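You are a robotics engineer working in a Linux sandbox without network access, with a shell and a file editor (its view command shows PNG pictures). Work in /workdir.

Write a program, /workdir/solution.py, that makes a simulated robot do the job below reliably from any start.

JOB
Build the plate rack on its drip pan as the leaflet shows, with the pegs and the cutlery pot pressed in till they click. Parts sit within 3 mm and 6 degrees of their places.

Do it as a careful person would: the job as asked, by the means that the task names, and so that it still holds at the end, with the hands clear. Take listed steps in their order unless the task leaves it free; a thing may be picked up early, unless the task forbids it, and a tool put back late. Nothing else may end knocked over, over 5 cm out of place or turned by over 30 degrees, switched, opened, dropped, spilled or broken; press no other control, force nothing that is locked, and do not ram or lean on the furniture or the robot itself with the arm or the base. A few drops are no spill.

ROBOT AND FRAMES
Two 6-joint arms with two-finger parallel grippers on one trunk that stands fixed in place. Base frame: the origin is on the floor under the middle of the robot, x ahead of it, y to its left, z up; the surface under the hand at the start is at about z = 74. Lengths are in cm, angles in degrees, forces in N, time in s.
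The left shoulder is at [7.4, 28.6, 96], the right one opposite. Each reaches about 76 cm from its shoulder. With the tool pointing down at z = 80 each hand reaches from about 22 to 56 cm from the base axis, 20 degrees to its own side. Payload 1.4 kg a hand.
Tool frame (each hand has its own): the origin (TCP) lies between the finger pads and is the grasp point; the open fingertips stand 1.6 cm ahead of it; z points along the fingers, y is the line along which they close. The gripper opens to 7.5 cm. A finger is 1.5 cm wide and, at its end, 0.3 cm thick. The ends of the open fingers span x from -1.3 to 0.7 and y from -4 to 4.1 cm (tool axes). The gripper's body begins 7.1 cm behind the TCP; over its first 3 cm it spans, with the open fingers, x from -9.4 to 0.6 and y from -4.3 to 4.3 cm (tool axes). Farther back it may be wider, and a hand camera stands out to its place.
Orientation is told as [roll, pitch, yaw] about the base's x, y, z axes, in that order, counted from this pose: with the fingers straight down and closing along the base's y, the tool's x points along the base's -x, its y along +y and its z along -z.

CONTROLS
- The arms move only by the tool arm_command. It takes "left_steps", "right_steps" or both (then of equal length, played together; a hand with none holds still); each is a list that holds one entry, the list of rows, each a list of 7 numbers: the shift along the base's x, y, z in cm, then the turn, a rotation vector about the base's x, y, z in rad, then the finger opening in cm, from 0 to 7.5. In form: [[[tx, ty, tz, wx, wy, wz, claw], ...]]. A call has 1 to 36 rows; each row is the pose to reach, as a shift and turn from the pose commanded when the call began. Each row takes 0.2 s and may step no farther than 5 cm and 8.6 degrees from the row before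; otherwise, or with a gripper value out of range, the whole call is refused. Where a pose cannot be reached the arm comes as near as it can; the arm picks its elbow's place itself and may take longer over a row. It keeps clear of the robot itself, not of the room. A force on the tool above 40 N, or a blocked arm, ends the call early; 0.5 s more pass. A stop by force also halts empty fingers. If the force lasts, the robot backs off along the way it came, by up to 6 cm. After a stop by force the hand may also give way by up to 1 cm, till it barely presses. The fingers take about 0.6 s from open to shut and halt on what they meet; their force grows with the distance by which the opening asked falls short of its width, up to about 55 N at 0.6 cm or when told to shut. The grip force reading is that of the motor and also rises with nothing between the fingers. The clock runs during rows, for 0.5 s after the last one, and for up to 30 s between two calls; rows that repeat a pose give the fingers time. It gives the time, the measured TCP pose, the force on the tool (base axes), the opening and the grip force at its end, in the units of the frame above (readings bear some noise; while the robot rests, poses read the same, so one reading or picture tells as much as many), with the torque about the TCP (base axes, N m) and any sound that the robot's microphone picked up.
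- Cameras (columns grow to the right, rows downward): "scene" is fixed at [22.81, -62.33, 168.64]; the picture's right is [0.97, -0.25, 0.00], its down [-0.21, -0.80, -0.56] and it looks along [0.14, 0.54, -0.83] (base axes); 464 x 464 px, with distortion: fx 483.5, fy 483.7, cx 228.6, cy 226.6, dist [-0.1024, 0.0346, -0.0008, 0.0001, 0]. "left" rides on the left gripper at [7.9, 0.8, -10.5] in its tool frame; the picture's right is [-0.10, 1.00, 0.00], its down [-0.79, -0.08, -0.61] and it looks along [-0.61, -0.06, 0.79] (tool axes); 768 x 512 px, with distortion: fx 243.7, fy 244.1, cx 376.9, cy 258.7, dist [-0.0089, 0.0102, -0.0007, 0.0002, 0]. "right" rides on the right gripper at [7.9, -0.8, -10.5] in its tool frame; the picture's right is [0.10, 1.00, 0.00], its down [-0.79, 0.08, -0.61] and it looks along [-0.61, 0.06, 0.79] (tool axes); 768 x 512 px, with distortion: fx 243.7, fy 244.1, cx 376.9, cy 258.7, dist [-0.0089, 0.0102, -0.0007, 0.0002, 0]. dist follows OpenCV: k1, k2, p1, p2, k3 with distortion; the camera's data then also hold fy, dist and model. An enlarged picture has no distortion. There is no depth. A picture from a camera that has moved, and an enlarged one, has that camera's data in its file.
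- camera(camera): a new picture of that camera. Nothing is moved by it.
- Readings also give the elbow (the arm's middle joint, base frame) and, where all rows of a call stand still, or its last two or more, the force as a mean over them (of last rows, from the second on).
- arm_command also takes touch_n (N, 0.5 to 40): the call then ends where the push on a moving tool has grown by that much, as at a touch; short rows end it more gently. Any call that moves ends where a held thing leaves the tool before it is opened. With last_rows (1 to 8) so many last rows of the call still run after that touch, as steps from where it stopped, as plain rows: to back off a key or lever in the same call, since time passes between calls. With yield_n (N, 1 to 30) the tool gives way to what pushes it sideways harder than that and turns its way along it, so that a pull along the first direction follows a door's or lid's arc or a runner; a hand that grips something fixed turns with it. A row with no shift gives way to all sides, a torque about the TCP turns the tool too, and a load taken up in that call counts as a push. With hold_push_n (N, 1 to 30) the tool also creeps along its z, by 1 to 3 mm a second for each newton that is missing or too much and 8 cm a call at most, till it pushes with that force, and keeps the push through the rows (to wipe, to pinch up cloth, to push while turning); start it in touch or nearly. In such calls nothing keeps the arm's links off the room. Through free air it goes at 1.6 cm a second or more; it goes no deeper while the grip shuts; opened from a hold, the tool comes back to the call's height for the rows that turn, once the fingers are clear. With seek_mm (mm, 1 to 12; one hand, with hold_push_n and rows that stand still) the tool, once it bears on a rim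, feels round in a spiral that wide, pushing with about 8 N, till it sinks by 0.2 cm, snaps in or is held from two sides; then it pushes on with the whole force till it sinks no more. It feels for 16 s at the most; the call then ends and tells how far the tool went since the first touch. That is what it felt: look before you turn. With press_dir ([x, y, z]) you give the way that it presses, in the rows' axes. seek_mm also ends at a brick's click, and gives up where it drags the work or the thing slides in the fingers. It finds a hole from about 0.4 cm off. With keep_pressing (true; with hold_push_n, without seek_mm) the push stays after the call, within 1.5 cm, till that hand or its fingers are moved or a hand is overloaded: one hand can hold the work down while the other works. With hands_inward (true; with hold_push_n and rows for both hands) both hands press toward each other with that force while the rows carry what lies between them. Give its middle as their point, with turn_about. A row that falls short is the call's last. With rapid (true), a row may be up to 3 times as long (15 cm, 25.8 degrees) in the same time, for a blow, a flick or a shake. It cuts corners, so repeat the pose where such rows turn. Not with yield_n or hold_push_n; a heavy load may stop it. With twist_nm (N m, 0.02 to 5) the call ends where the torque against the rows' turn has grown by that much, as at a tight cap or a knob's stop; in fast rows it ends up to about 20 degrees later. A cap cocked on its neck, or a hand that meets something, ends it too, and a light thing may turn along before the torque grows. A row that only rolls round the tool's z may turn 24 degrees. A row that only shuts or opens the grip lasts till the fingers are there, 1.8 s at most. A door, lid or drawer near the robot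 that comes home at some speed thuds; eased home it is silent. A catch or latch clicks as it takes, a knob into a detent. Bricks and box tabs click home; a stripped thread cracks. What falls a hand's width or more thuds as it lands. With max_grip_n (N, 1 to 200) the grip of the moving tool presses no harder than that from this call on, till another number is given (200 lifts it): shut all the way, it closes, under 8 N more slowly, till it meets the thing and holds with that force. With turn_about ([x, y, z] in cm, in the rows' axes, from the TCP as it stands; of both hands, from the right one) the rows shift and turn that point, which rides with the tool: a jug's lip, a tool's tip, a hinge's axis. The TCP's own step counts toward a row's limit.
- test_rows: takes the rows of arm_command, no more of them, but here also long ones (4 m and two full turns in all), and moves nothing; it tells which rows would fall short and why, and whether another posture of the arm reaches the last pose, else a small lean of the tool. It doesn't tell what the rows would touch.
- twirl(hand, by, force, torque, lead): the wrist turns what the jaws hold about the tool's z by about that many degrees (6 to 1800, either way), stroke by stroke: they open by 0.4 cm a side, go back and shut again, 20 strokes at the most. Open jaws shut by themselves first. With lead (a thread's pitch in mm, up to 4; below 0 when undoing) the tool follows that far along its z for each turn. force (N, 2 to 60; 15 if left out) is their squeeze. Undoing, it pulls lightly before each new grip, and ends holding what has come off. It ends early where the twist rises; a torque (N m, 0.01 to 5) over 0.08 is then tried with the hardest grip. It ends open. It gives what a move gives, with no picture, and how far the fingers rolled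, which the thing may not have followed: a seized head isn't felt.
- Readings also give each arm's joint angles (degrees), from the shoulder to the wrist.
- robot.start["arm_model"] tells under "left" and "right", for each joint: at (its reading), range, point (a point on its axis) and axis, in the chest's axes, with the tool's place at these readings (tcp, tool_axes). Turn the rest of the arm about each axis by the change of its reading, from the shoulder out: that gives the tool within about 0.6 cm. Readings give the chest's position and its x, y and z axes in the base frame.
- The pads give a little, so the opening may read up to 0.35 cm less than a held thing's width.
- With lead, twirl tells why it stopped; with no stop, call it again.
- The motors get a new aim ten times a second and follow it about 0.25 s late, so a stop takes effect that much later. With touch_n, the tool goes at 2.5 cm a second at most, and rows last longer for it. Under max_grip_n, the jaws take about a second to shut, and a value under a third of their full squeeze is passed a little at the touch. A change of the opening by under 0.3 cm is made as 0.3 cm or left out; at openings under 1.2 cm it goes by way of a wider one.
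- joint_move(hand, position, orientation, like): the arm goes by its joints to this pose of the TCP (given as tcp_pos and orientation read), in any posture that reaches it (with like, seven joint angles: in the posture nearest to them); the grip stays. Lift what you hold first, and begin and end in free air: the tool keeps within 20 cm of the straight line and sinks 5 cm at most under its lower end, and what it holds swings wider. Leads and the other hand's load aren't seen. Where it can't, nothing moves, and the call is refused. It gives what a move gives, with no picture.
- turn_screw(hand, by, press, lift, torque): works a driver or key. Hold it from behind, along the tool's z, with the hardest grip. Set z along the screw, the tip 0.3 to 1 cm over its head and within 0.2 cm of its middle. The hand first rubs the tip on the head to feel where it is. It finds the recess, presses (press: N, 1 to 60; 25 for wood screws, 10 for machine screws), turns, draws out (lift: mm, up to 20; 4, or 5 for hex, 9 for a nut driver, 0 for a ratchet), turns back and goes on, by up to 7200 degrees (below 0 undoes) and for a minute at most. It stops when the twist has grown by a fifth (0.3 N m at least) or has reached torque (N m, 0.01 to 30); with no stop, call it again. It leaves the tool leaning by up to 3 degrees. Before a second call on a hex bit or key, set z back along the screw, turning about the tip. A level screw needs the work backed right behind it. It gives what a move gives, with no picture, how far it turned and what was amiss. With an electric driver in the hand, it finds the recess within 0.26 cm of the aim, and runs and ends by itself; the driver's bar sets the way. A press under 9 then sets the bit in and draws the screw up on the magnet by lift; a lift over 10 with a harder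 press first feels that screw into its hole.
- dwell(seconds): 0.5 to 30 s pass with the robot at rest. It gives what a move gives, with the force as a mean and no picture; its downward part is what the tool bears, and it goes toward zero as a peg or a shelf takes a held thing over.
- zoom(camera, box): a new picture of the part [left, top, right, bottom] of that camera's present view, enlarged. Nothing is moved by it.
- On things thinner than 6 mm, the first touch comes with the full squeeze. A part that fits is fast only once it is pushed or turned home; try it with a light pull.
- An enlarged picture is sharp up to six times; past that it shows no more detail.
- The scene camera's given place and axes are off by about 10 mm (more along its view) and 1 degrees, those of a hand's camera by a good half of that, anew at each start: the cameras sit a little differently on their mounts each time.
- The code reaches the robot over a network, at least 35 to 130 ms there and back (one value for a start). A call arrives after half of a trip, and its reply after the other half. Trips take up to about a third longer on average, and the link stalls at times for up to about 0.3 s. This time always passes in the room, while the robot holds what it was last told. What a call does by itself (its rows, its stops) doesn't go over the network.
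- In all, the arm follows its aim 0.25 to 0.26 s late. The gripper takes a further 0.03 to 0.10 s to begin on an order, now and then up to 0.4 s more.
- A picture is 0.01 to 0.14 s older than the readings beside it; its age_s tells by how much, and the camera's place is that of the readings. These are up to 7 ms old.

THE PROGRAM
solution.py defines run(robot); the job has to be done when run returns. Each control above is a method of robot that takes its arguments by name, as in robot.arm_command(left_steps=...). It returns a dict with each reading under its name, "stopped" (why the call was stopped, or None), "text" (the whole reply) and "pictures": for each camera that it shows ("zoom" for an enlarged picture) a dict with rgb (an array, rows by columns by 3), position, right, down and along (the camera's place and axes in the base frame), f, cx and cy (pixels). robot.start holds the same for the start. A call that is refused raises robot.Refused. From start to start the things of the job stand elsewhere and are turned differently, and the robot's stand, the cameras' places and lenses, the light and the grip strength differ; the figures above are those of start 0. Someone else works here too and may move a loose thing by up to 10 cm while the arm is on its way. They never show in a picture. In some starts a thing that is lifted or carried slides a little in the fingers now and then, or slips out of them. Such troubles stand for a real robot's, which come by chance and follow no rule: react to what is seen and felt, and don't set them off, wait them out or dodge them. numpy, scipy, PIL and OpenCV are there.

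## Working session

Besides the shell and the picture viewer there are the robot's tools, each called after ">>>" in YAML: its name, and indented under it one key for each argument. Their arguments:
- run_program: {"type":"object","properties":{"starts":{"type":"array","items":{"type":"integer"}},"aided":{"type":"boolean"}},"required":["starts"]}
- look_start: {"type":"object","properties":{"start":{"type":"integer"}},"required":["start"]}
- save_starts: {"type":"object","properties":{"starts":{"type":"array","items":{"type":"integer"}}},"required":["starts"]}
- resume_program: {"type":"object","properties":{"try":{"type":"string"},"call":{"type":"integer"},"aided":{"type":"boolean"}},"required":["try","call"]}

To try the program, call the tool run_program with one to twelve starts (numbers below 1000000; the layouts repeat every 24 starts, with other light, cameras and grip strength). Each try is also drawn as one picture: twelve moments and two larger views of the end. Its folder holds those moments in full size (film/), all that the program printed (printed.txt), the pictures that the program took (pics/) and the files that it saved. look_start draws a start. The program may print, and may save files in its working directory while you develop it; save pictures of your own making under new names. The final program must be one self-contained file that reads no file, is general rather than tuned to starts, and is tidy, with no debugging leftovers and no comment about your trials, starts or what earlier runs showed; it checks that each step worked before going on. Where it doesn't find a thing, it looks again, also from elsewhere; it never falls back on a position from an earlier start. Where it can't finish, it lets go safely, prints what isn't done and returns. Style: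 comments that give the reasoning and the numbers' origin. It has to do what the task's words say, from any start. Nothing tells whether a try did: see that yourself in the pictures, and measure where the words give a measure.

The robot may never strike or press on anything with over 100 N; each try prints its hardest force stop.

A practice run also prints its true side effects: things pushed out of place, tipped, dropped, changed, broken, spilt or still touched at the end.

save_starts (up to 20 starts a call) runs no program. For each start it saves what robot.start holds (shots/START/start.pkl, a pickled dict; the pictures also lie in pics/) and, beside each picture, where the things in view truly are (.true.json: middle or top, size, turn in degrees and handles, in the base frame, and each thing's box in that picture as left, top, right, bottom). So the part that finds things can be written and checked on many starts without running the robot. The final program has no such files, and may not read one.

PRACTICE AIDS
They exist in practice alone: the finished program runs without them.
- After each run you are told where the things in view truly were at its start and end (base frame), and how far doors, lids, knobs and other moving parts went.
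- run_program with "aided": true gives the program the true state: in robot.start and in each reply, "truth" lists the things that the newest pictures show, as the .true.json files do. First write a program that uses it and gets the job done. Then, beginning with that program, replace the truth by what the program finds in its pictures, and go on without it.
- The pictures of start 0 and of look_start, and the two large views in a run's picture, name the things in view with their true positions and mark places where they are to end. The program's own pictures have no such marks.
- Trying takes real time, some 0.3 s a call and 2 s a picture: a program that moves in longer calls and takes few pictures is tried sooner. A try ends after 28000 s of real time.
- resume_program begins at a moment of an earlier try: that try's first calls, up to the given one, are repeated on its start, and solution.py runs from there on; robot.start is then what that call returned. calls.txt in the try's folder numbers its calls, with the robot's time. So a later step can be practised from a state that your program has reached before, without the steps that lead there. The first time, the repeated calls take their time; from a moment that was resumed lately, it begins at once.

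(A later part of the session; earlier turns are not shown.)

```bash
cd /workdir; cat src/a_* src/b_* src/c_*
```

```text
import itertools
import math

import cv2
import numpy as np
from scipy import ndimage
from scipy.linalg import block_diag
from scipy.sparse.csgraph import dijkstra
from scipy.spatial.distance import cdist
from scipy.spatial.transform import Rotation

# ---------------------------------------------------------------------------------------------
# Poses are 4 x 4 matrices (cm). A step is a shift and a rotation vector (rad), six numbers.
# ---------------------------------------------------------------------------------------------

UP = np.array([0.0, 0.0, 1.0])
FINGERS_DOWN = np.diag([-1.0, 1.0, -1.0])  # the tool's axes at orientation [0, 0, 0]


def pose(position=(0, 0, 0), rotation=None):
    out = np.eye(4)
    out[:3, 3] = position
    if rotation is not None:
        out[:3, :3] = rotation
    return out


def turn(vector):
    return cv2.Rodrigues(np.array(vector, float))[0]


def yawed(degrees):
    return turn([0, 0, math.radians(degrees)])


def yaw_of(vector):
    return math.degrees(math.atan2(vector[1], vector[0]))


def wrap(degrees, period=360):
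    return (degrees + period / 2) % period - period / 2


def norm(vector):
    return np.linalg.norm(vector, axis=-1)


def unit(vector):
    return vector / (norm(vector)[..., None] + 1e-12)


def angle_between(a, b):
    return math.degrees(math.atan2(norm(np.cross(a, b)), np.dot(a, b)))


def inv(frame):
    return pose(-frame[:3, :3].T @ frame[:3, 3], frame[:3, :3].T)


def apply(frame, points):
    return np.asarray(points, float) @ frame[:3, :3].T + frame[:3, 3]


def raised(frame, height):
    return pose(height * UP) @ frame


def nudged(frame, step):
    """The frame shifted and turned about its own origin, in its parent's axes."""
    return pose(frame[:3, 3] + step[:3], turn(step[3:]) @ frame[:3, :3])


def gap(frame, start):
    """The step that nudged() needs to get from start to frame."""
    return np.r_[frame[:3, 3] - start[:3, 3], Rotation.from_matrix(frame[:3, :3] @ start[:3, :3].T).as_rotvec()]


def aligned(frame, axis, direction):
    """The frame turned the shortest way till its axis number `axis` has this direction."""
    pivot = unit(np.cross(frame[:3, axis], direction))
    return nudged(frame, np.r_[0, 0, 0, pivot * math.radians(angle_between(frame[:3, axis], direction))])


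def carried(lever):
    """The matrix that takes a small step of a rigid body at one point to the point `lever` away."""
    out = np.eye(6)
    out[:3, 3:] = np.cross(np.eye(3), lever).T
    return out


def in_axes(frame):
    """The matrix that takes a step from the frame's axes to its parent's."""
    return block_diag(frame[:3, :3], frame[:3, :3])


def spread(shift, degrees):
    """Covariance of a step from its standard deviations, one for all axes or one for each."""
    return np.diag(np.r_[np.broadcast_to(shift, 3), np.radians(np.broadcast_to(degrees, 3))] ** 2)


def tool_pose(position, heading, lean):
    """Fingers closing level, the camera looking toward `heading`, and the fingers swung from
    straight down toward that heading by `lean` (degrees)."""
    return pose(position, yawed(heading) @ turn([0, -math.radians(lean), 0]) @ FINGERS_DOWN)


# ---------------------------------------------------------------------------------------------
# Arm kinematics
# ---------------------------------------------------------------------------------------------

class Linkage:
    """One arm in closed form, sized from robot.start["arm_model"]. Its methods also take stacks.

    Joint vectors (rad) are alike for both arms: azimuth, shoulder, elbow, wrist pitch, wrist
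    swing and roll, the last two being zero with the camera on the robot's side of the hand."""

    def __init__(self, model, chest):
        point = np.array(model["point"]) + chest
        axis = np.array(model["axis"])
        tcp, tool_z = np.array(model["tcp"]) + chest, -axis[6] * np.sign(axis[6][2])
        self.base = np.r_[point[0][:2], point[1][2]]
        self.offset = norm(point[1] - self.base)
        self.upper, self.fore = norm(point[3] - point[1]), norm(point[4] - point[3])
        wrist = point[5] + axis[5] * ((point[4] - point[5]) @ axis[5])
        self.neck = norm(wrist - point[4])
        self.length = (tcp - wrist) @ tool_z
        self.crank = norm(tcp - wrist - self.length * tool_z)
        self.kink = math.radians(model["at"][3] - angle_between(point[3] - point[1], point[4] - point[3]))
        self.limits = np.radians(np.delete(model["range"], 2, axis=0))
        self.limits[0] = np.sort(self.limits[0] * axis[0][2])
        self.limits[2, 0] = max(self.limits[2, 0], self.kink + 0.15)  # a straight elbow is no use
        self.limits[4] -= math.pi / 2

    def chain(self, q):
        """The tool's pose, and a point on and the direction of each joint's axis."""
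        q = np.moveaxis(q, -1, 0)[..., None]
        out = np.cos(q[0]) * [1, 0, 0] + np.sin(q[0]) * [0, 1, 0]
        side = np.cos(q[0]) * [0, 1, 0] - np.sin(q[0]) * [1, 0, 0]

        def along(angle):
            return out * np.sin(angle) + UP * np.cos(angle)

        shoulder = self.base + self.offset * out
        elbow = shoulder + self.upper * along(q[1])
        pitch = elbow + self.fore * along(q[1] + q[2] - self.kink)
        neck, hinge = along(q[1] + q[2] + q[3]), along(q[1] + q[2] + q[3] - math.pi / 2)
        wrist = pitch + self.neck * neck
        z = neck * np.cos(q[4]) + side * np.sin(q[4])
        unrolled = side * np.cos(q[4]) - neck * np.sin(q[4])
        x = -hinge * np.cos(q[5]) + unrolled * np.sin(q[5])
        y = unrolled * np.cos(q[5]) + hinge * np.sin(q[5])
        tool = np.tile(np.eye(4), z.shape[:-1] + (1, 1))
        tool[..., :3, :] = np.stack([x, y, z, wrist + self.length * z + self.crank * x], -1)
        return (tool, np.stack([self.base + 0 * z, shoulder, elbow, pitch, wrist, wrist], -2),
                np.stack([UP + 0 * z, side, side, side, hinge, z], -2))

    def joints(self, tool):
        """The joint vector with the elbow up that gives this pose; the elbow is straight if none does."""
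        x, y, z, tcp = np.moveaxis(tool[..., :3, :], -1, 0)
        wrist = tcp - self.length * z - self.crank * x - self.base
        out = unit(wrist * [1, 1, 0])
        neck = np.arctan2((z * out).sum(-1), z[..., 2]) % math.tau
        swing = np.arcsin(np.clip(out[..., 0] * z[..., 1] - out[..., 1] * z[..., 0], -1, 1))
        far = norm(wrist[..., :2]) - self.offset - self.neck * np.sin(neck)
        high = wrist[..., 2] - self.neck * np.cos(neck)
        bend = np.arccos(np.clip((far ** 2 + high ** 2 - self.upper ** 2 - self.fore ** 2)
                                 / (2 * self.upper * self.fore), -1, 1))
        shoulder = np.arctan2(far, high) - np.arctan2(self.fore * np.sin(bend), self.upper + self.fore * np.cos(bend))
        hinge = UP * np.sin(neck)[..., None] - out * np.cos(neck)[..., None]
        roll = np.arctan2((y * hinge).sum(-1), -(x * hinge).sum(-1))
        elbow = bend + self.kink
        return np.stack([np.arctan2(out[..., 1], out[..., 0]), shoulder, elbow, neck - shoulder - elbow, swing, roll], -1)

    def slack(self, q):
        """Degrees to the nearest joint limit."""
        return np.degrees(np.minimum(q - self.limits[:, 0], self.limits[:, 1] - q).min(-1))

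    def jacobian(self, q):
        """The tool's step for a turn of each joint."""
        tool, points, axes = self.chain(q)
        return np.c_[np.cross(axes, tool[:3, 3] - points), axes].T

    def weight_torques(self, q):
        """N m on each joint, from rough masses (kg): only their run over the postures matters."""
        tool, points, axes = self.chain(q)
        roll_axis = points[..., 5, :] + 5.5 * tool[..., :3, 2]
        loads = [(1.0, points[..., 1:3, :].mean(-2), 1), (0.5, points[..., 2, :], 1),
                 (0.7, points[..., 2:4, :].mean(-2), 2), (0.35, points[..., 3, :], 2), (0.5, points[..., 4, :], 3),
                 (0.95, roll_axis + 0.6 * tool[..., :3, 0], 5)]
        return sum((np.cross(at[..., None, :] - points, -0.0981 * mass * UP) * axes).sum(-1) * (np.arange(6) <= last)
                   for mass, at, last in loads)


# ---------------------------------------------------------------------------------------------
# The kit. Sizes (cm) are measured on enlarged hand-camera pictures. A part's frame has z up as
# the part sits in the rack, x along its length, and its origin in the face that it rests on.
# ---------------------------------------------------------------------------------------------

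TABLE_Z = 74.0
BOARD = np.array([25.9, 31.9, 0.8])      # the board that the pegs stand on
PAN_HALF, PAN_RIM, PAN_FLOOR, PAN_CORNER = np.array([15.77, 11.08]), 1.37, 0.4, 1.6
LUG_HEIGHT = 0.55                        # three lugs in each corner take a foot's end: middles, half sizes
LUGS = [((10.46, 7.55), (0.15, 1.0)), ((13.54, 7.55), (0.15, 1.0)), ((12.0, 9.82), (1.0, 0.15))]
FOOT = np.array([18.9, 2.32, 2.2])
PIN_X, PIN_RADIUS, PIN_HEIGHT = (-6.8, 0.0, 6.8), 0.4, 1.5
RAIL = np.array([28.0, 2.8, 1.78])
PIN_HOLE_X, PEG_HOLE_X, HOLE_RADIUS, POT_HOLE_RADIUS = 12.0, (-7.5, -2.5, 2.5, 7.5), 0.48, 0.8
PEG_RADIUS, CAP_RADIUS, CAP_HEIGHT, TENON_RADIUS, TENON = 0.65, 0.83, 1.1, 0.4, 1.2
CHAMFER = 0.15                           # on the ends of pins and tenons
PEG_HEIGHT = {"long peg": 10.5, "short peg": 6.4}
POT_RADIUS, POT_HEIGHT, POT_WALL, STUB_RADIUS = 2.9, 8.4, 0.2, 0.73
COLLAR_RADIUS, COLLAR_TOP = 0.99, 2.12
RING_AT, RING_RADIUS, RING_TOP = (0.0, -10.0), 2.3, 2.2
STAND_SLOTS = ([("long peg", (x, y)) for y in (12.5, 6.25) for x in (-9, -3, 3, 9)]
               + [("short peg", (x, 0)) for x in (-9, -3, 3)])


def stroke(points, outward, shade=0, mark=0, spacing=0.4):
    """Outline rows along a run of points: point, tangent, outward direction, shade and mark.

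    shade is +1 where the inside is darker, -1 where it is lighter and 0 where that is open.
    mark is 1 on the features that tell a part from its neighbours and from shadows."""
    points = np.asarray(points, float)
    run = np.r_[0, np.cumsum(norm(np.diff(points, axis=0)))]
    count = max(2, round(run[-1] / spacing))
    at = (np.arange(count) + 0.5) * run[-1] / count
    piece = np.searchsorted(run, at) - 1
    tangent = unit(np.diff(points, axis=0))[piece]
    outward = np.cross(tangent, UP) if outward is None else np.tile(outward, (count, 1))
    return np.c_[points[piece] + tangent * (at - run[piece])[:, None], tangent, outward, np.tile([shade, mark], (count, 1))]


def circle(x, y, z, radius, shade=0, mark=1):
    angle = np.linspace(0, math.tau, max(14, int(radius * 16)), endpoint=False)
    outward = np.c_[np.cos(angle), np.sin(angle), 0 * angle]
    return np.c_[[x, y, z] + radius * outward, np.cross(UP, outward), outward, np.tile([shade, mark], (len(angle), 1))]


def moved_rows(frame, rows):
    return np.c_[apply(frame, rows[:, :3]), rows[:, 3:6] @ frame[:3, :3].T, rows[:, 6:9] @ frame[:3, :3].T, rows[:, 9:]]


class Shape:
    """Boxes (middle, size), upright rods (x, y, bottom, top, radius) and lines that show on them.
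    Plain boxes, and all above the ceiling, are in the way but give no outline."""

    def __init__(self, boxes=(), rods=(), lines=(), plain=(), ceiling=np.inf):
        self.boxes, self.rods, self.lines, self.plain = list(boxes), list(rods), list(lines), list(plain)
        self.ceiling = ceiling
        solids = [(*middle, *np.divide(size, 2), 0) for middle, size in self.boxes + self.plain]
        solids += [(x, y, (low + high) / 2, r, r, (high - low) / 2, 1) for x, y, low, high, r in self.rods]
        solids = np.reshape(solids, (-1, 7))
        self.middles, self.halves, self.round = solids[:, :3], solids[:, 3:6], solids[:, 6] > 0
        self.low, self.high = (self.middles - self.halves).min(0), (self.middles + self.halves).max(0)

    def bearing(self, other, x, y, z, ceiling=np.inf):
        """This shape with another one, made of rods and lines, standing on it."""
        rods = [np.add(rod, (x, y, z, z, 0)) for rod in other.rods]
        lines = [moved_rows(pose((x, y, z)), rows) for rows in other.lines]
        return Shape(self.boxes, self.rods + rods, self.lines + lines, self.plain, ceiling)

    def outline(self, eye):
        """The rows of all edges that face the eye."""
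        rows = list(self.lines)
        for middle, half in zip(self.middles[:len(self.boxes)], self.halves):
            for axis, a, b in ((0, 1, 2), (1, 2, 0), (2, 0, 1)):
                for sa, sb in itertools.product((-1, 1), repeat=2):
                    if half[axis] > 0.5 and (sa * (eye - middle)[a] > half[a] or sb * (eye - middle)[b] > half[b]):
                        corner, run = np.zeros(3), np.zeros(3)
                        corner[[a, b]], run[axis] = (sa, sb), half[axis] - 0.1
                        rows.append(stroke([middle + corner * half - run, middle + corner * half + run], corner))
        for x, y, low, high, radius in self.rods:
            toward = math.atan2(eye[1] - y, eye[0] - x)
            aside = math.acos(radius / max(radius, math.hypot(eye[0] - x, eye[1] - y)))
            for angle in (toward - aside, toward + aside) if high - low > 0.5 else ():
                outward = np.array([math.cos(angle), math.sin(angle), 0])
                ends = [[x, y, low + 0.15], [x, y, high - 0.15]] + radius * outward
                rows.append(stroke(ends, outward, mark=high - low < 2, spacing=min(0.4, (high - low) / 6)))
        rows = np.vstack(rows)
        return rows[rows[:, 2] < self.ceiling]

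    def hides(self, points, eye, shrink=0.06):
        """Which of the points lie behind one of the solids, shrunk a little, as seen from the eye."""
        start, ray, half = points[:, None] - self.middles, (eye - points)[:, None] + 1e-9, self.halves - shrink
        near, far = (-half - start) / ray, (half - start) / ray
        enter, leave = np.minimum(near, far).max(-1), np.maximum(near, far).min(-1)
        closest = -(start * ray)[..., :2].sum(-1) / (ray ** 2)[..., :2].sum(-1)
        closest = np.clip(closest, np.maximum(enter, 0), leave)
        through = ~self.round | (norm((start + closest[..., None] * ray)[..., :2]) < half[:, 0])
        return ((enter < leave) & (leave > 0) & (enter < 1) & through).any(1)

    def distance(self, points):
        off = np.abs(points[:, None] - self.middles)
        off[:, self.round, :2] = norm(off[:, self.round, :2])[..., None] * [1, 0]
        off -= self.halves
        return (norm(np.maximum(off, 0)) + np.minimum(off.max(-1), 0)).min(-1)

    def balls(self):
        """Rows of x, y, z and radius along each solid's longest axis, as thick as the solid."""
        rows = []
        for middle, half in zip(self.middles, self.halves):
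            radius = np.sort(half)[1]
            run = np.eye(3)[half.argmax()] * (half.max() - 0.6 * radius)
            count = int(2 * half.max() / max(radius, 0.6)) + 1 if half.min() > 0.2 else 0
            rows.append(np.linspace((*(middle - run), radius), (*(middle + run), radius), count))
        return np.vstack(rows)


class Balls:
    """A solid made of balls, given as rows of x, y, z and radius."""

    def __init__(self, rows):
        self.middles, self.radii = rows[:, :3], rows[:, 3]
        self.low, self.high = self.middles.min(0), self.middles.max(0)

    def hides(self, points, eye):
        ray = unit(eye - points)
        along = (self.middles @ ray.T).T - (points * ray).sum(1, keepdims=True)
        return ((along > 0) & (cdist(points, self.middles, "sqeuclidean") - along ** 2 < self.radii ** 2)).any(1)

    def distance(self, points):
        return (cdist(points, self.middles) - self.radii).min(1)


def block(size):
    return (0, 0, size[2] / 2), size


def pan_shape():
    angle = np.linspace(0, math.tau, 32, endpoint=False) + math.pi / 32
    way = np.c_[np.cos(angle), np.sin(angle)]
    rim = np.c_[(PAN_HALF - PAN_CORNER) * np.sign(way) + PAN_CORNER * way, np.full(32, PAN_RIM)]
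    walls = [block([*2 * PAN_HALF, PAN_FLOOR])]
    for sign in (-1, 1):
        walls.append(((sign * (PAN_HALF[0] - 0.3), 0, 0.65), (0.5, 2 * PAN_HALF[1] - 1, 1.3)))
        walls.append(((0, sign * (PAN_HALF[1] - 0.3), 0.65), (2 * PAN_HALF[0] - 1, 0.5, 1.3)))
    ring = np.array([(1, 1), (-1, 1), (-1, -1), (1, -1), (1, 1)])
    lugs = [stroke(np.c_[corner * middle + ring * half, [PAN_FLOOR + LUG_HEIGHT] * 5], None, shade=-1, spacing=0.5)
            for corner in ring[:4] for middle, half in LUGS]
    return Shape(lines=[stroke(np.r_[rim, rim[:1]], None, shade=-1, mark=1), *lugs], plain=walls)


def rail_shape(last_radius):
    holes = [(x, HOLE_RADIUS) for x in (-PIN_HOLE_X, PIN_HOLE_X) + PEG_HOLE_X[:3]] + [(PEG_HOLE_X[3], last_radius)]
    return Shape([block(RAIL)], lines=[circle(x, 0, RAIL[2], radius, shade=1) for x, radius in holes])


def peg_shape(height, cap):
    rods = [(0, 0, -TENON, 0, TENON_RADIUS), (0, 0, 0, height - cap, PEG_RADIUS)]
    lines = [circle(0, 0, -TENON + CHAMFER, TENON_RADIUS), circle(0, 0, 0, PEG_RADIUS)]
    if cap:
        rods.append((0, 0, height - cap, height, CAP_RADIUS))
        lines.append(circle(0, 0, height - cap, CAP_RADIUS))
    return Shape(rods=rods, lines=lines + [circle(0, 0, height, CAP_RADIUS if cap else PEG_RADIUS)])


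def pot_shape():
    bevel = 0.33
    return Shape(rods=[(0, 0, -TENON, 0, STUB_RADIUS), (0, 0, 0, bevel, POT_RADIUS - POT_WALL), (0, 0, bevel, POT_HEIGHT, POT_RADIUS)],
                 lines=[circle(0, 0, -TENON + 0.08, STUB_RADIUS), circle(0, 0, 0, STUB_RADIUS),
                        circle(0, 0, 0, POT_RADIUS - POT_WALL, mark=0), circle(0, 0, bevel, POT_RADIUS, mark=0),
                        circle(0, 0, POT_HEIGHT, POT_RADIUS, mark=0), circle(0, 0, POT_HEIGHT, POT_RADIUS - POT_WALL, shade=1)])


def stand_shape(slots):
    """The peg board with its collars, the pot's ring, and pegs in the given slots."""
    shape = Shape([block(BOARD)],
                  [(x, y, BOARD[2], COLLAR_TOP, COLLAR_RADIUS) for _, (x, y) in STAND_SLOTS]
                  + [(*RING_AT, BOARD[2], RING_TOP, RING_RADIUS)],
                  [circle(x, y, z, radius, shade) for _, (x, y) in STAND_SLOTS for z, radius, shade in (
                      (BOARD[2], COLLAR_RADIUS, 1), (COLLAR_TOP, COLLAR_RADIUS, 0), (COLLAR_TOP, HOLE_RADIUS, 1))]
                  + [circle(*RING_AT, RING_TOP, RING_RADIUS)])
    for kind, (x, y) in slots:
        shape = shape.bearing(SHAPES[kind], x, y, COLLAR_TOP)
    return shape


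SHAPES = {
    "pan": pan_shape(),
    "foot": Shape([block(FOOT)], [(x, 0, FOOT[2], FOOT[2] + PIN_HEIGHT - CHAMFER, PIN_RADIUS) for x in PIN_X],
                  [circle(x, 0, FOOT[2] + z, PIN_RADIUS) for x in PIN_X for z in (0, PIN_HEIGHT - CHAMFER)]),
    "plain rail": rail_shape(HOLE_RADIUS),
    "green rail": rail_shape(POT_HOLE_RADIUS),
    "long peg": peg_shape(PEG_HEIGHT["long peg"], 0),
    "short peg": peg_shape(PEG_HEIGHT["short peg"], CAP_HEIGHT),
    "pot": pot_shape(),
}
SHAPES["stand"] = stand_shape(STAND_SLOTS)

# A finger's silhouette as the hand camera sees it (tool axes, y from the finger's inner face):
# down the back edge, across the tip and up the outer front edge.
FINGER = np.array([(-3.1, 0, -2.1), (-0.64, 0, 1.21), (0.6, 0, 1.21), (0.6, 0.25, 1.21), (0.6, 0.47, 0),
                   (0.6, 0.75, -1.5), (0.6, 1.59, -3.5)])


def finger_outline(opening):
    sides = [(FINGER + [0, opening / 2, 0]) * [1, sign, 1] for sign in (-1, 1)]
    return np.vstack([stroke(side[part], np.multiply(outward, [1, sign, 1]), shade=1, mark=1, spacing=0.2)
                      for side, sign in zip(sides, (-1, 1))
                      for part, outward in ((slice(0, 3), (0, -1, 0)), (slice(2, 4), (0, 0, 1)), (slice(3, 7), (0, 1, 0)))])


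def hand_balls(opening):
    """The hand as rows of x, y, z and radius in the tool's frame. A finger is a wedge that widens
    toward -x; behind the palm come the motor, the camera's bracket and the camera."""
    finger = np.vstack([
        np.linspace((0.45, 0.15, 1.4, 0.2), (0.2, 0.4, -1.5, 0.4), 5),
        np.linspace((0.0, 0.6, -2.6, 0.6), (-0.6, 1.25, -5.8, 1.25), 3),
        np.linspace((-0.4, 0.15, 1.4, 0.2), (-3.0, 0.4, -1.5, 0.45), 6),
        np.linspace((-4.0, 0.6, -2.8, 0.65), (-8.4, 1.2, -6.0, 1.25), 4),
        [(-1.4, 0.4, -1.4, 0.45), (-2.0, 0.8, -3.4, 0.8), (-3.6, 1.25, -5.6, 1.25)]]) + [0, opening / 2, 0, 0]
    palm = [(x, y, -8.0, 1.35) for x in (-8.4, -5.8, -3.2, -0.7) for y in (-3.2, -1.1, 1.1, 3.2)]
    return np.vstack([finger, finger * [1, -1, 1, 1], palm,
                      np.linspace((-4.4, 0, -11.5, 3.1), (-4.4, 0, -17.5, 3.3), 3),
                      np.linspace((0.0, 0, -11.5, 1.1), (6.0, 0, -11.5, 1.1), 4), [(8.5, 0, -11.3, 2.4)]])
```

```bash
cd /workdir; cat src/d_* src/e_*
```

```text
# ---------------------------------------------------------------------------------------------
# Pictures, and fitting outlines to their edges
# ---------------------------------------------------------------------------------------------

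EDGE_BINS = 8          # directions that edges are sorted into
EDGE_WORTH = 40        # the errors along an outline are alike, so it counts as this many points at most
SWELL = 0.04           # cm by which shading and blur may make a whole outline seem wider or narrower
DICE = np.random.default_rng(0)


def camera_pose(picture):
    axes = np.column_stack([picture["right"], picture["down"], picture["along"]])
    return pose(picture["position"], Rotation.from_matrix(axes).as_matrix())


def edge_bins(normals):
    return np.round(np.arctan2(normals[:, 1], normals[:, 0]) * EDGE_BINS / math.pi).astype(int) % EDGE_BINS


class Fit:
    """How a part lies in a picture: the step from where it was expected, that step's covariance and
    chi-square, how well each outline point met an edge (0 to 1), and which of the points are marks."""

    def __init__(self, step, cov, surprise, met, marked):
        self.step, self.cov, self.surprise, self.met, self.marked = step, cov, surprise, met, marked
        self.support, self.score = met.mean(), met @ (1 + marked)
        self.marks = met[marked].mean() if marked.sum() > 8 else self.support


class View:
    """An enlarged (hence undistorted) picture and the pose `eye` of the camera that took it."""

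    def __init__(self, picture, eye):
        self.rgb, self.eye = np.ascontiguousarray(picture["rgb"], np.uint8), eye
        self.f, self.centre = float(picture["f"]), np.array([picture["cx"], picture["cy"]], float) - 0.33
        self.size = np.array(self.rgb.shape[1::-1])
        # Hue counts more than lightness, because shadows draw edges in lightness alone.
        lab = cv2.cvtColor(self.rgb.astype(np.float32) / 255, cv2.COLOR_RGB2Lab) * np.float32([1, 1.5, 1.5])
        self.lab = cv2.GaussianBlur(lab, (0, 0), 0.9)
        grain = max(0.1, float(np.median(norm(self.lab[::4, 2::4] - self.lab[::4, :-2:4]))) / 2)
        self.faint = 2.5 * grain + 0.3  # the contrast at which an edge counts half
        self.covered = np.zeros(self.rgb.shape[:2], np.uint8)
        self.maps, self.arm, self.q = {}, None, None

    def pixels(self, local):
        """Where points given in the camera's frame show."""
        return self.centre + self.f * local[..., :2] / np.maximum(local[..., 2:], 0.1)

    def project(self, points):
        return self.pixels(apply(inv(self.eye), points))

    def on_level(self, pixels, z):
        """The points at height z that show at these pixels."""
        flat = (np.asarray(pixels, float) - self.centre) / self.f
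        ray = np.concatenate([flat, np.ones_like(flat[..., :1])], -1) @ self.eye[:3, :3].T
        return self.eye[:3, 3] + ray * ((z - self.eye[2, 3]) / np.minimum(ray[..., 2:], -1e-3))

    def cover_gripper(self, mount, opening, margin):
        """Mask the fingers and the palm; mount is the camera's pose in the tool's frame."""
        finger = np.r_[FINGER, [(0.6, 2.7, -6.3), (0.6, 0, -6.3), (-7, 0, -4.3)]] + [0, opening / 2, 0]
        palm = [(0.8, y, z) for y in (-5, 5) for z in (-5.3, -9)]
        self.covered[:] = 0
        for part in (finger, finger * [1, -1, 1], palm):
            corners = apply(inv(mount), part)
            corners = np.concatenate([corners + [dx, dy, 0] for dx in (-margin, margin) for dy in (-margin, margin)])
            cv2.fillConvexPoly(self.covered, cv2.convexHull(self.pixels(corners).astype(np.int32)), 1)

    def shows(self, pixels, margin=3):
        inside = ((pixels >= margin) & (pixels < self.size - 1 - margin)).all(-1)
        at = np.where(inside[..., None], pixels, 0).astype(int)
        return inside & (self.covered[at[..., 1], at[..., 0]] == 0)

    def sample(self, pixels, image):
        flat = pixels.reshape(len(pixels), -1, 2).astype(np.float32)
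        values = cv2.remap(image, flat, None, cv2.INTER_LINEAR, borderMode=cv2.BORDER_REPLICATE)
        return values.reshape(pixels.shape[:-1] + values.shape[2:])

    def lay_out(self, rows, frame):
        """For outline rows of a part at this pose: their pixels, outward normals, pixels per cm,
        and the pixels' shift with a step of the part."""
        seen = inv(self.eye) @ frame
        local = apply(seen, rows[:, :3])
        at, depth = self.pixels(local), np.maximum(local[:, 2:], 0.1)
        normal = unit(self.pixels(local + 0.01 * rows[:, 3:6] @ seen[:3, :3].T) - at)[:, ::-1] * [1, -1]
        outward = self.pixels(local + 0.01 * rows[:, 6:9] @ seen[:3, :3].T) - at
        normal *= np.where((normal * outward).sum(1) < 0, -1, 1)[:, None]
        shift = (self.eye[:3, :2].T - (local[:, :2] / depth)[..., None] * self.eye[:3, 2]) * (self.f / depth)[..., None]
        lever = rows[:, :3] @ frame[:3, :3].T
        return at, normal, self.f / depth[:, 0], np.concatenate([shift, np.cross(lever[:, None], shift)], -1)

    def edge_maps(self, reach):
        """At half size, for each direction: how good an edge (0 to 255) there is within `reach` pixels."""
        if not self.maps:
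            small = cv2.resize(self.lab, None, fx=0.5, fy=0.5, interpolation=cv2.INTER_AREA)
            gx, gy = cv2.Sobel(small, -1, 1, 0, scale=1 / 12), cv2.Sobel(small, -1, 0, 1, scale=1 / 12)
            xx, xy, yy = (gx * gx).sum(2), (gx * gy).sum(2), (gy * gy).sum(2)
            angles = np.arange(EDGE_BINS) * math.pi / EDGE_BINS
            across = np.sqrt(np.abs([c * c * xx + 2 * c * s * xy + s * s * yy
                                     for c, s in zip(np.cos(angles).tolist(), np.sin(angles).tolist())]))
            contrast = np.maximum(0, across - 1.5 * np.roll(across, EDGE_BINS // 2, 0))
            self.maps[0] = np.uint8(255 * contrast / (contrast + self.faint) * (self.covered[::2, ::2] == 0))
        if reach not in self.maps:
            disc = cv2.getStructuringElement(cv2.MORPH_ELLIPSE, (2 * (reach // 3) + 1,) * 2)
            self.maps[reach] = np.array([cv2.GaussianBlur(cv2.dilate(layer, disc), (0, 0), reach / 5)
                                         for layer in self.maps[0]])
        return self.maps[reach]

    def search(self, rows, frame, prior):
        """The step, drawn from the prior covariance, that lays the outline best on the edges.
        Many are tried on blurred edges, then the best are varied on ever sharper ones."""
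        rows = rows[::len(rows) // 160 + 1]
        at, normal, _, shift = self.lay_out(rows, frame)
        stiffness, root = np.einsum("nij,nik->jk", shift, shift) / len(rows), np.linalg.cholesky(prior)
        widths = np.sqrt(np.abs(np.linalg.eigvalsh(root.T @ stiffness @ root)))
        if widths.max() < 1.5:
            return np.zeros(6)
        bins = edge_bins(normal)
        reach = next((r for r in (2, 4, 8) if np.maximum(1, 3 * widths / r).prod() < 3000), 16)
        count = int(min(6000, 100 + 2 * np.maximum(1, 3 * widths / reach).prod()))
        steps, weights = 1.3 * DICE.standard_normal((count, 6)) @ root.T, 1 + rows[:, 10]
        steps[0] = 0
        while True:
            maps = self.edge_maps(reach)
            x, y = ((at[:, k] + steps @ shift[:, k].T + 0.5).clip(0, self.size[k] - 1).astype(int) // 2 for k in (0, 1))
            score = maps[bins, y, x] @ weights / (255 * weights.sum())
            score -= 0.002 * (np.linalg.solve(root, steps.T) ** 2).sum(0)
            best = steps[np.argsort(-score)[:30]]
            if reach == 1:
                return best[0]
            reach //= 2
            near = np.linalg.cholesky(np.linalg.inv(np.linalg.inv(prior) + stiffness / (0.7 * reach) ** 2))
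            steps = np.r_[best, np.repeat(best, 30, 0) + DICE.standard_normal((900, 6)) @ near.T]

    def edges_near(self, at, normal, shade, reach):
        """The offsets along the normals and the strengths (0 to 1) of the three best edges near each point."""
        offsets = np.arange(-reach - 2, reach + 3)
        across = at[:, None] + offsets[:, None] * normal[:, None]
        aside = np.array([-1.2, 0, 1.2])[:, None] * (normal[:, ::-1] * [1, -1])[:, None]
        profile = self.sample(across[:, :, None] + aside[:, None], self.lab).mean(2)
        slope = (profile[:, 2:] - profile[:, :-2]) / 2
        contrast = np.where(shade[:, None] == 0, norm(slope), np.maximum(1e-3, slope[..., 0] * shade[:, None]))
        before, middle, after = contrast[:, :-2], contrast[:, 1:-1], contrast[:, 2:]
        peak = middle / (middle + self.faint) * ((middle > before) & (middle >= after) & self.shows(across[:, 2:-2]))
        exact = offsets[2:-2] + 0.5 * (after - before) / np.maximum(2 * middle - before - after, 1e-6)
        best = np.argsort(-peak, axis=1)[:, :3]
        peak = np.take_along_axis(peak, best, 1)
        return np.take_along_axis(exact, best, 1) * (peak > 0), peak * (peak > 0.3)

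    def fit(self, outline, frame, prior):
        """Fit a part that is expected at `frame`; outline(frame) gives its visible rows. The outline's
        swell is a seventh unknown, or else a thin part's width would pass for its distance."""
        rows = outline(frame)
        if len(rows) < 15:
            return None
        step, doubt = np.r_[self.search(rows, frame, prior), 0], np.linalg.inv(block_diag(prior, SWELL ** 2))
        for reach in (6, 3):
            start = np.r_[step[:6], 0]
            rows = outline(nudged(frame, step[:6]))
            if len(rows) < 15:
                return None
            at, normal, scale, shift = self.lay_out(rows, nudged(frame, step[:6]))
            slope = np.c_[np.einsum("ni,nij->nj", normal, shift), scale]
            noise = np.hypot(0.5, 0.02 * scale)  # half a pixel, and 0.2 mm for the shapes' bevels
            offsets, strengths = self.edges_near(at, normal, rows[:, 9], round(reach * np.median(noise)) + 1)
            for blur in np.geomspace(reach / 2, 1, 5):
                miss = (offsets - (slope @ (step - start))[:, None]) / (blur * noise[:, None])
                weight = strengths ** 2 * np.exp(-0.5 * miss ** 2)
                weight *= min(1.0, EDGE_WORTH / len(rows)) / (weight.sum(1, keepdims=True) + 0.05)
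                scaled = slope / (blur * noise[:, None])
                cov = np.linalg.inv(doubt + scaled.T @ (scaled * weight.sum(1)[:, None]))
                step = step + cov @ (scaled.T @ (weight * miss).sum(1) - doubt @ step)
        met = (strengths * np.exp(-0.5 * (miss / 1.5) ** 2)).max(1)
        return Fit(step[:6], cov[:6, :6], step[:6] @ doubt[:6, :6] @ step[:6], met, rows[:, 10] > 0)


# ---------------------------------------------------------------------------------------------
# What is known: one Kalman filter over both arms' errors and the poses of all things
# ---------------------------------------------------------------------------------------------

FIT_FLOOR = spread(0.02, 0.06)   # what no single fit can be surer than, the shapes being approximate
PILE_FLOOR = spread(0.07, 0.25)  # likewise for parts that lie on each other with play and are fitted as one
GATE = 30                        # chi-square of six numbers that chance passes once in 25,000 times
ENOUGH = 0.33                    # share of an outline that meets edges; wrong places give about 0.2
PLAIN = 0.5                      # a share that is believed even where the thing wasn't expected
CLEAR = 0.7                      # a share that no other place will better


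class Thing:
    """A part or a fixture. `frame` is in the base frame, or in the tool's while an arm holds it."""

    def __init__(self, kind, frame=None):
        self.kind, self.shape, self.frame = kind, SHAPES[kind], frame
        self.holder, self.slot, self.last_fit, self.riders = None, None, None, []
        self.origin = self.collar = None  # the pose that it was taken from; a peg's pose in the stand's frame
        self.sought = False               # whether the table was searched for it since it went missing

    def amend(self, step):
        self.frame = nudged(self.frame, step)

    @property
    def pose(self):
        return self.holder.tool @ self.frame if self.holder else self.frame

    def quality(self, fit):
        """How well a fit bears the thing out. The marks of round parts are too faint to ask for."""
        return fit.support if "peg" in self.kind or self.kind == "pot" else min(fit.support, fit.marks)


class World:
    def __init__(self):
        self.cov, self.members = np.zeros((0, 0)), []

    @property
    def things(self):
        return [member for member in self.members if isinstance(member, Thing)]

    def enter(self, member, cov):
        member.slot = np.arange(len(self.cov), len(self.cov) + len(cov))
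        self.cov = block_diag(self.cov, cov)
        self.members.append(member)
        return member

    def forget(self, thing):
        self.members.remove(thing)
        self.cov = np.delete(np.delete(self.cov, thing.slot, 0), thing.slot, 1)
        for member in self.members:
            member.slot = member.slot - 6 * (member.slot > thing.slot[0])
        thing.frame, thing.holder = thing.pose, None

    def state(self):
        return self.cov.copy(), [(member, dict(vars(member))) for member in self.members]

    def revert(self, state):
        self.cov, self.members = state[0].copy(), [member for member, _ in state[1]]
        for member, values in state[1]:
            vars(member).update(values)

    def wide(self, slot, matrix):
        """A matrix that acts on one member's numbers, widened to act on all."""
        out = np.zeros((len(matrix), len(self.cov)))
        out[:, slot] = matrix
        return out

    def remap(self, slot, matrix, added=0):
        """The errors in `slot` become matrix @ (all errors), plus new ones of covariance `added`."""
        rows = matrix @ self.cov
        self.cov[slot], self.cov[:, slot] = rows, rows.T
        self.cov[np.ix_(slot, slot)] = rows @ matrix.T + added

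    def loosen(self, things, cov):
        """The things may have moved together; cov is in the axes of the first and about its origin."""
        first = things[0].frame
        lever = sum(self.wide(thing.slot, (carried(thing.frame[:3, 3] - first[:3, 3]) @ in_axes(first)).T)
                    for thing in things)
        self.cov += lever.T @ cov @ lever

    def learn(self, matrix, prior, step, cov):
        """Take in that matrix @ errors, of covariance `prior` so far, is `step` with covariance `cov`."""
        gain = np.linalg.solve(prior, matrix @ self.cov).T
        self.cov -= gain @ (prior - cov) @ gain.T
        self.cov = (self.cov + self.cov.T) / 2
        change = gain @ step
        for member in self.members:
            member.amend(change[member.slot])

    def slopes(self, thing, point):
        """How the errors make a thing step at this point, in the base's axes."""
        own, arm = carried(point - thing.pose[:3, 3]), thing.holder
        if not arm:
            return self.wide(thing.slot, own)
        return (self.wide(thing.slot, own @ in_axes(arm.tool))
                + self.wide(arm.slot, carried(point - arm.tool[:3, 3]) @ arm.tool_slopes()))

    def assume(self, thing, base, point, step, cov, axes=slice(6)):
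        """Take in that the thing lies a step farther from its base than thought, give or take cov."""
        matrix = (self.slopes(thing, point) - self.slopes(base, point))[axes]
        self.learn(matrix, matrix @ self.cov @ matrix.T + cov, step, 0)

    def spawn(self, thing, base, local, cov):
        """Enter a thing that sits at `local` in the frame of a base, give or take cov."""
        thing.frame = base.frame @ local
        self.enter(thing, cov)
        self.remap(thing.slot, self.wide(base.slot, carried(thing.frame[:3, 3] - base.frame[:3, 3])), cov)
        return thing

    def hand_over(self, thing, arm):
        """From now on the thing rides with this arm's tool, or with none."""
        hand, at = arm or thing.holder, thing.pose
        ride = self.wide(hand.slot, carried(at[:3, 3] - hand.tool[:3, 3]) @ hand.tool_slopes())
        own = self.wide(thing.slot, np.eye(6))
        self.remap(thing.slot, in_axes(hand.tool).T @ (own - ride) if arm else in_axes(hand.tool) @ own + ride)
        thing.holder, thing.frame = arm, inv(hand.tool) @ at if arm else at

    def outline(self, view, thing, riders=()):
        """A function from a pose of the thing to those of its rows, and of its riders', that nothing known hides."""
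        eye, group = view.eye[:3, 3], [(member.shape, inv(thing.pose) @ member.pose) for member in (thing, *riders)]
        others = [(other.shape, inv(other.pose)) for other in self.members if other not in (thing, view.arm, *riders)]

        def visible(frame):
            rows = np.vstack([moved_rows(local, shape.outline(apply(inv(frame @ local), eye))) for shape, local in group])
            ahead = apply(inv(view.eye) @ frame, rows[:, :3])
            rows = rows[view.shows(view.pixels(ahead)) & (ahead[:, 2] > 3) & (norm(ahead) < 65)]
            for solid, back in [(shape, inv(frame @ local)) for shape, local in group] + others:
                rows = rows[~solid.hides(apply(back @ frame, rows[:, :3]), apply(back, eye))]
            return rows
        return visible

    def apparent(self, thing, arm, at):
        """How the errors make a thing at this pose seem to step in the arm's camera."""
        matrix = -self.wide(arm.slot, carried(at[:3, 3] - arm.eye[:3, 3]) @ arm.mount_slopes())
        if thing is None or thing.holder is arm:
            return matrix + (self.wide(thing.slot, in_axes(arm.tool)) if thing else 0)
        return (matrix + self.wide(thing.slot, np.eye(6))
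                - self.wide(arm.slot, carried(at[:3, 3] - arm.tool[:3, 3]) @ arm.tool_slopes()))

    def see_fingers(self, view):
        """The fingers tell how the camera sits on its mount."""
        arm = view.arm
        rows, matrix = finger_outline(arm.width), self.apparent(None, arm, arm.tool)
        prior = matrix @ self.cov @ matrix.T + spread(0.05, 0.5)
        fit = view.fit(lambda frame: rows, arm.tool, prior)
        if fit.support > 0.6:
            self.learn(matrix, prior, fit.step, fit.cov)
        return fit.support > 0.6

    def see(self, thing, view, astray=None, riders=(), firm=False):
        """Fit a thing, with any riders as one, in the view and learn from it. `astray` is the covariance, in
        the thing's axes, of a move that it may have made unseen; that is only believed if it fits clearly
        better. A thing that shows plainly a little way off is taken to have crept there, unless it is `firm`."""
        view.eye, at = view.arm.eye, thing.pose
        matrix, outline = self.apparent(thing, view.arm, at), self.outline(view, thing, riders)
        prior = matrix @ self.cov @ matrix.T + (PILE_FLOOR if riders else FIT_FLOOR)
        fit = view.fit(outline, at, prior)
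        if fit and astray is not None and thing.quality(fit) < CLEAR:
            wider = prior + in_axes(at) @ astray @ in_axes(at).T
            other = view.fit(outline, at, wider)
            if other and other.score > 1.15 * fit.score and thing.quality(other) > ENOUGH:
                self.loosen([thing, *riders], astray)
                fit, prior = other, wider
        thing.last_fit = fit
        if not fit or thing.quality(fit) < ENOUGH:
            return False
        if fit.surprise > GATE:
            if firm or thing.quality(fit) < PLAIN:
                return False
            crept = np.outer(fit.step, fit.step)
            self.loosen([thing, *riders], in_axes(at).T @ crept @ in_axes(at))
            prior = prior + crept
        # A long step is taken along slopes that only hold for short ones, so less is learnt from it.
        bent = spread(0.04 * norm(fit.step[:3]), 0.04 * math.degrees(norm(fit.step[3:])))
        self.learn(matrix, prior + bent, fit.step, fit.cov + 2 * bent)
        return True

    def swap_if_better(self, thing, view, lookalikes):
        """Put a thing that was just seen at one of the poses that look much the same (given in its own
        frame), if its marks show clearly better there. Tells whether they do."""
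        outline, loose = self.outline(view, thing, thing.riders), spread(0.25, 1)
        fits = [(view.fit(outline, frame, loose), frame) for frame in thing.frame @ np.array([pose(), *lookalikes])]
        now = fits[0][0]
        better = [(fit, frame) for fit, frame in fits
                  if now and fit and fit.marks > now.marks + 0.08 and fit.support > now.support - 0.03 and fit.score > 0.9 * now.score]
        if better:
            fit, frame = max(better, key=lambda pair: pair[0].marks)
            move = nudged(frame, fit.step) @ inv(thing.frame)
            for member in (thing, *thing.riders):
                self.remap(member.slot, self.slopes(member, (move @ member.frame)[:3, 3]))
                member.frame = move @ member.frame
            self.loosen([thing, *thing.riders], loose)
        return bool(better)
```

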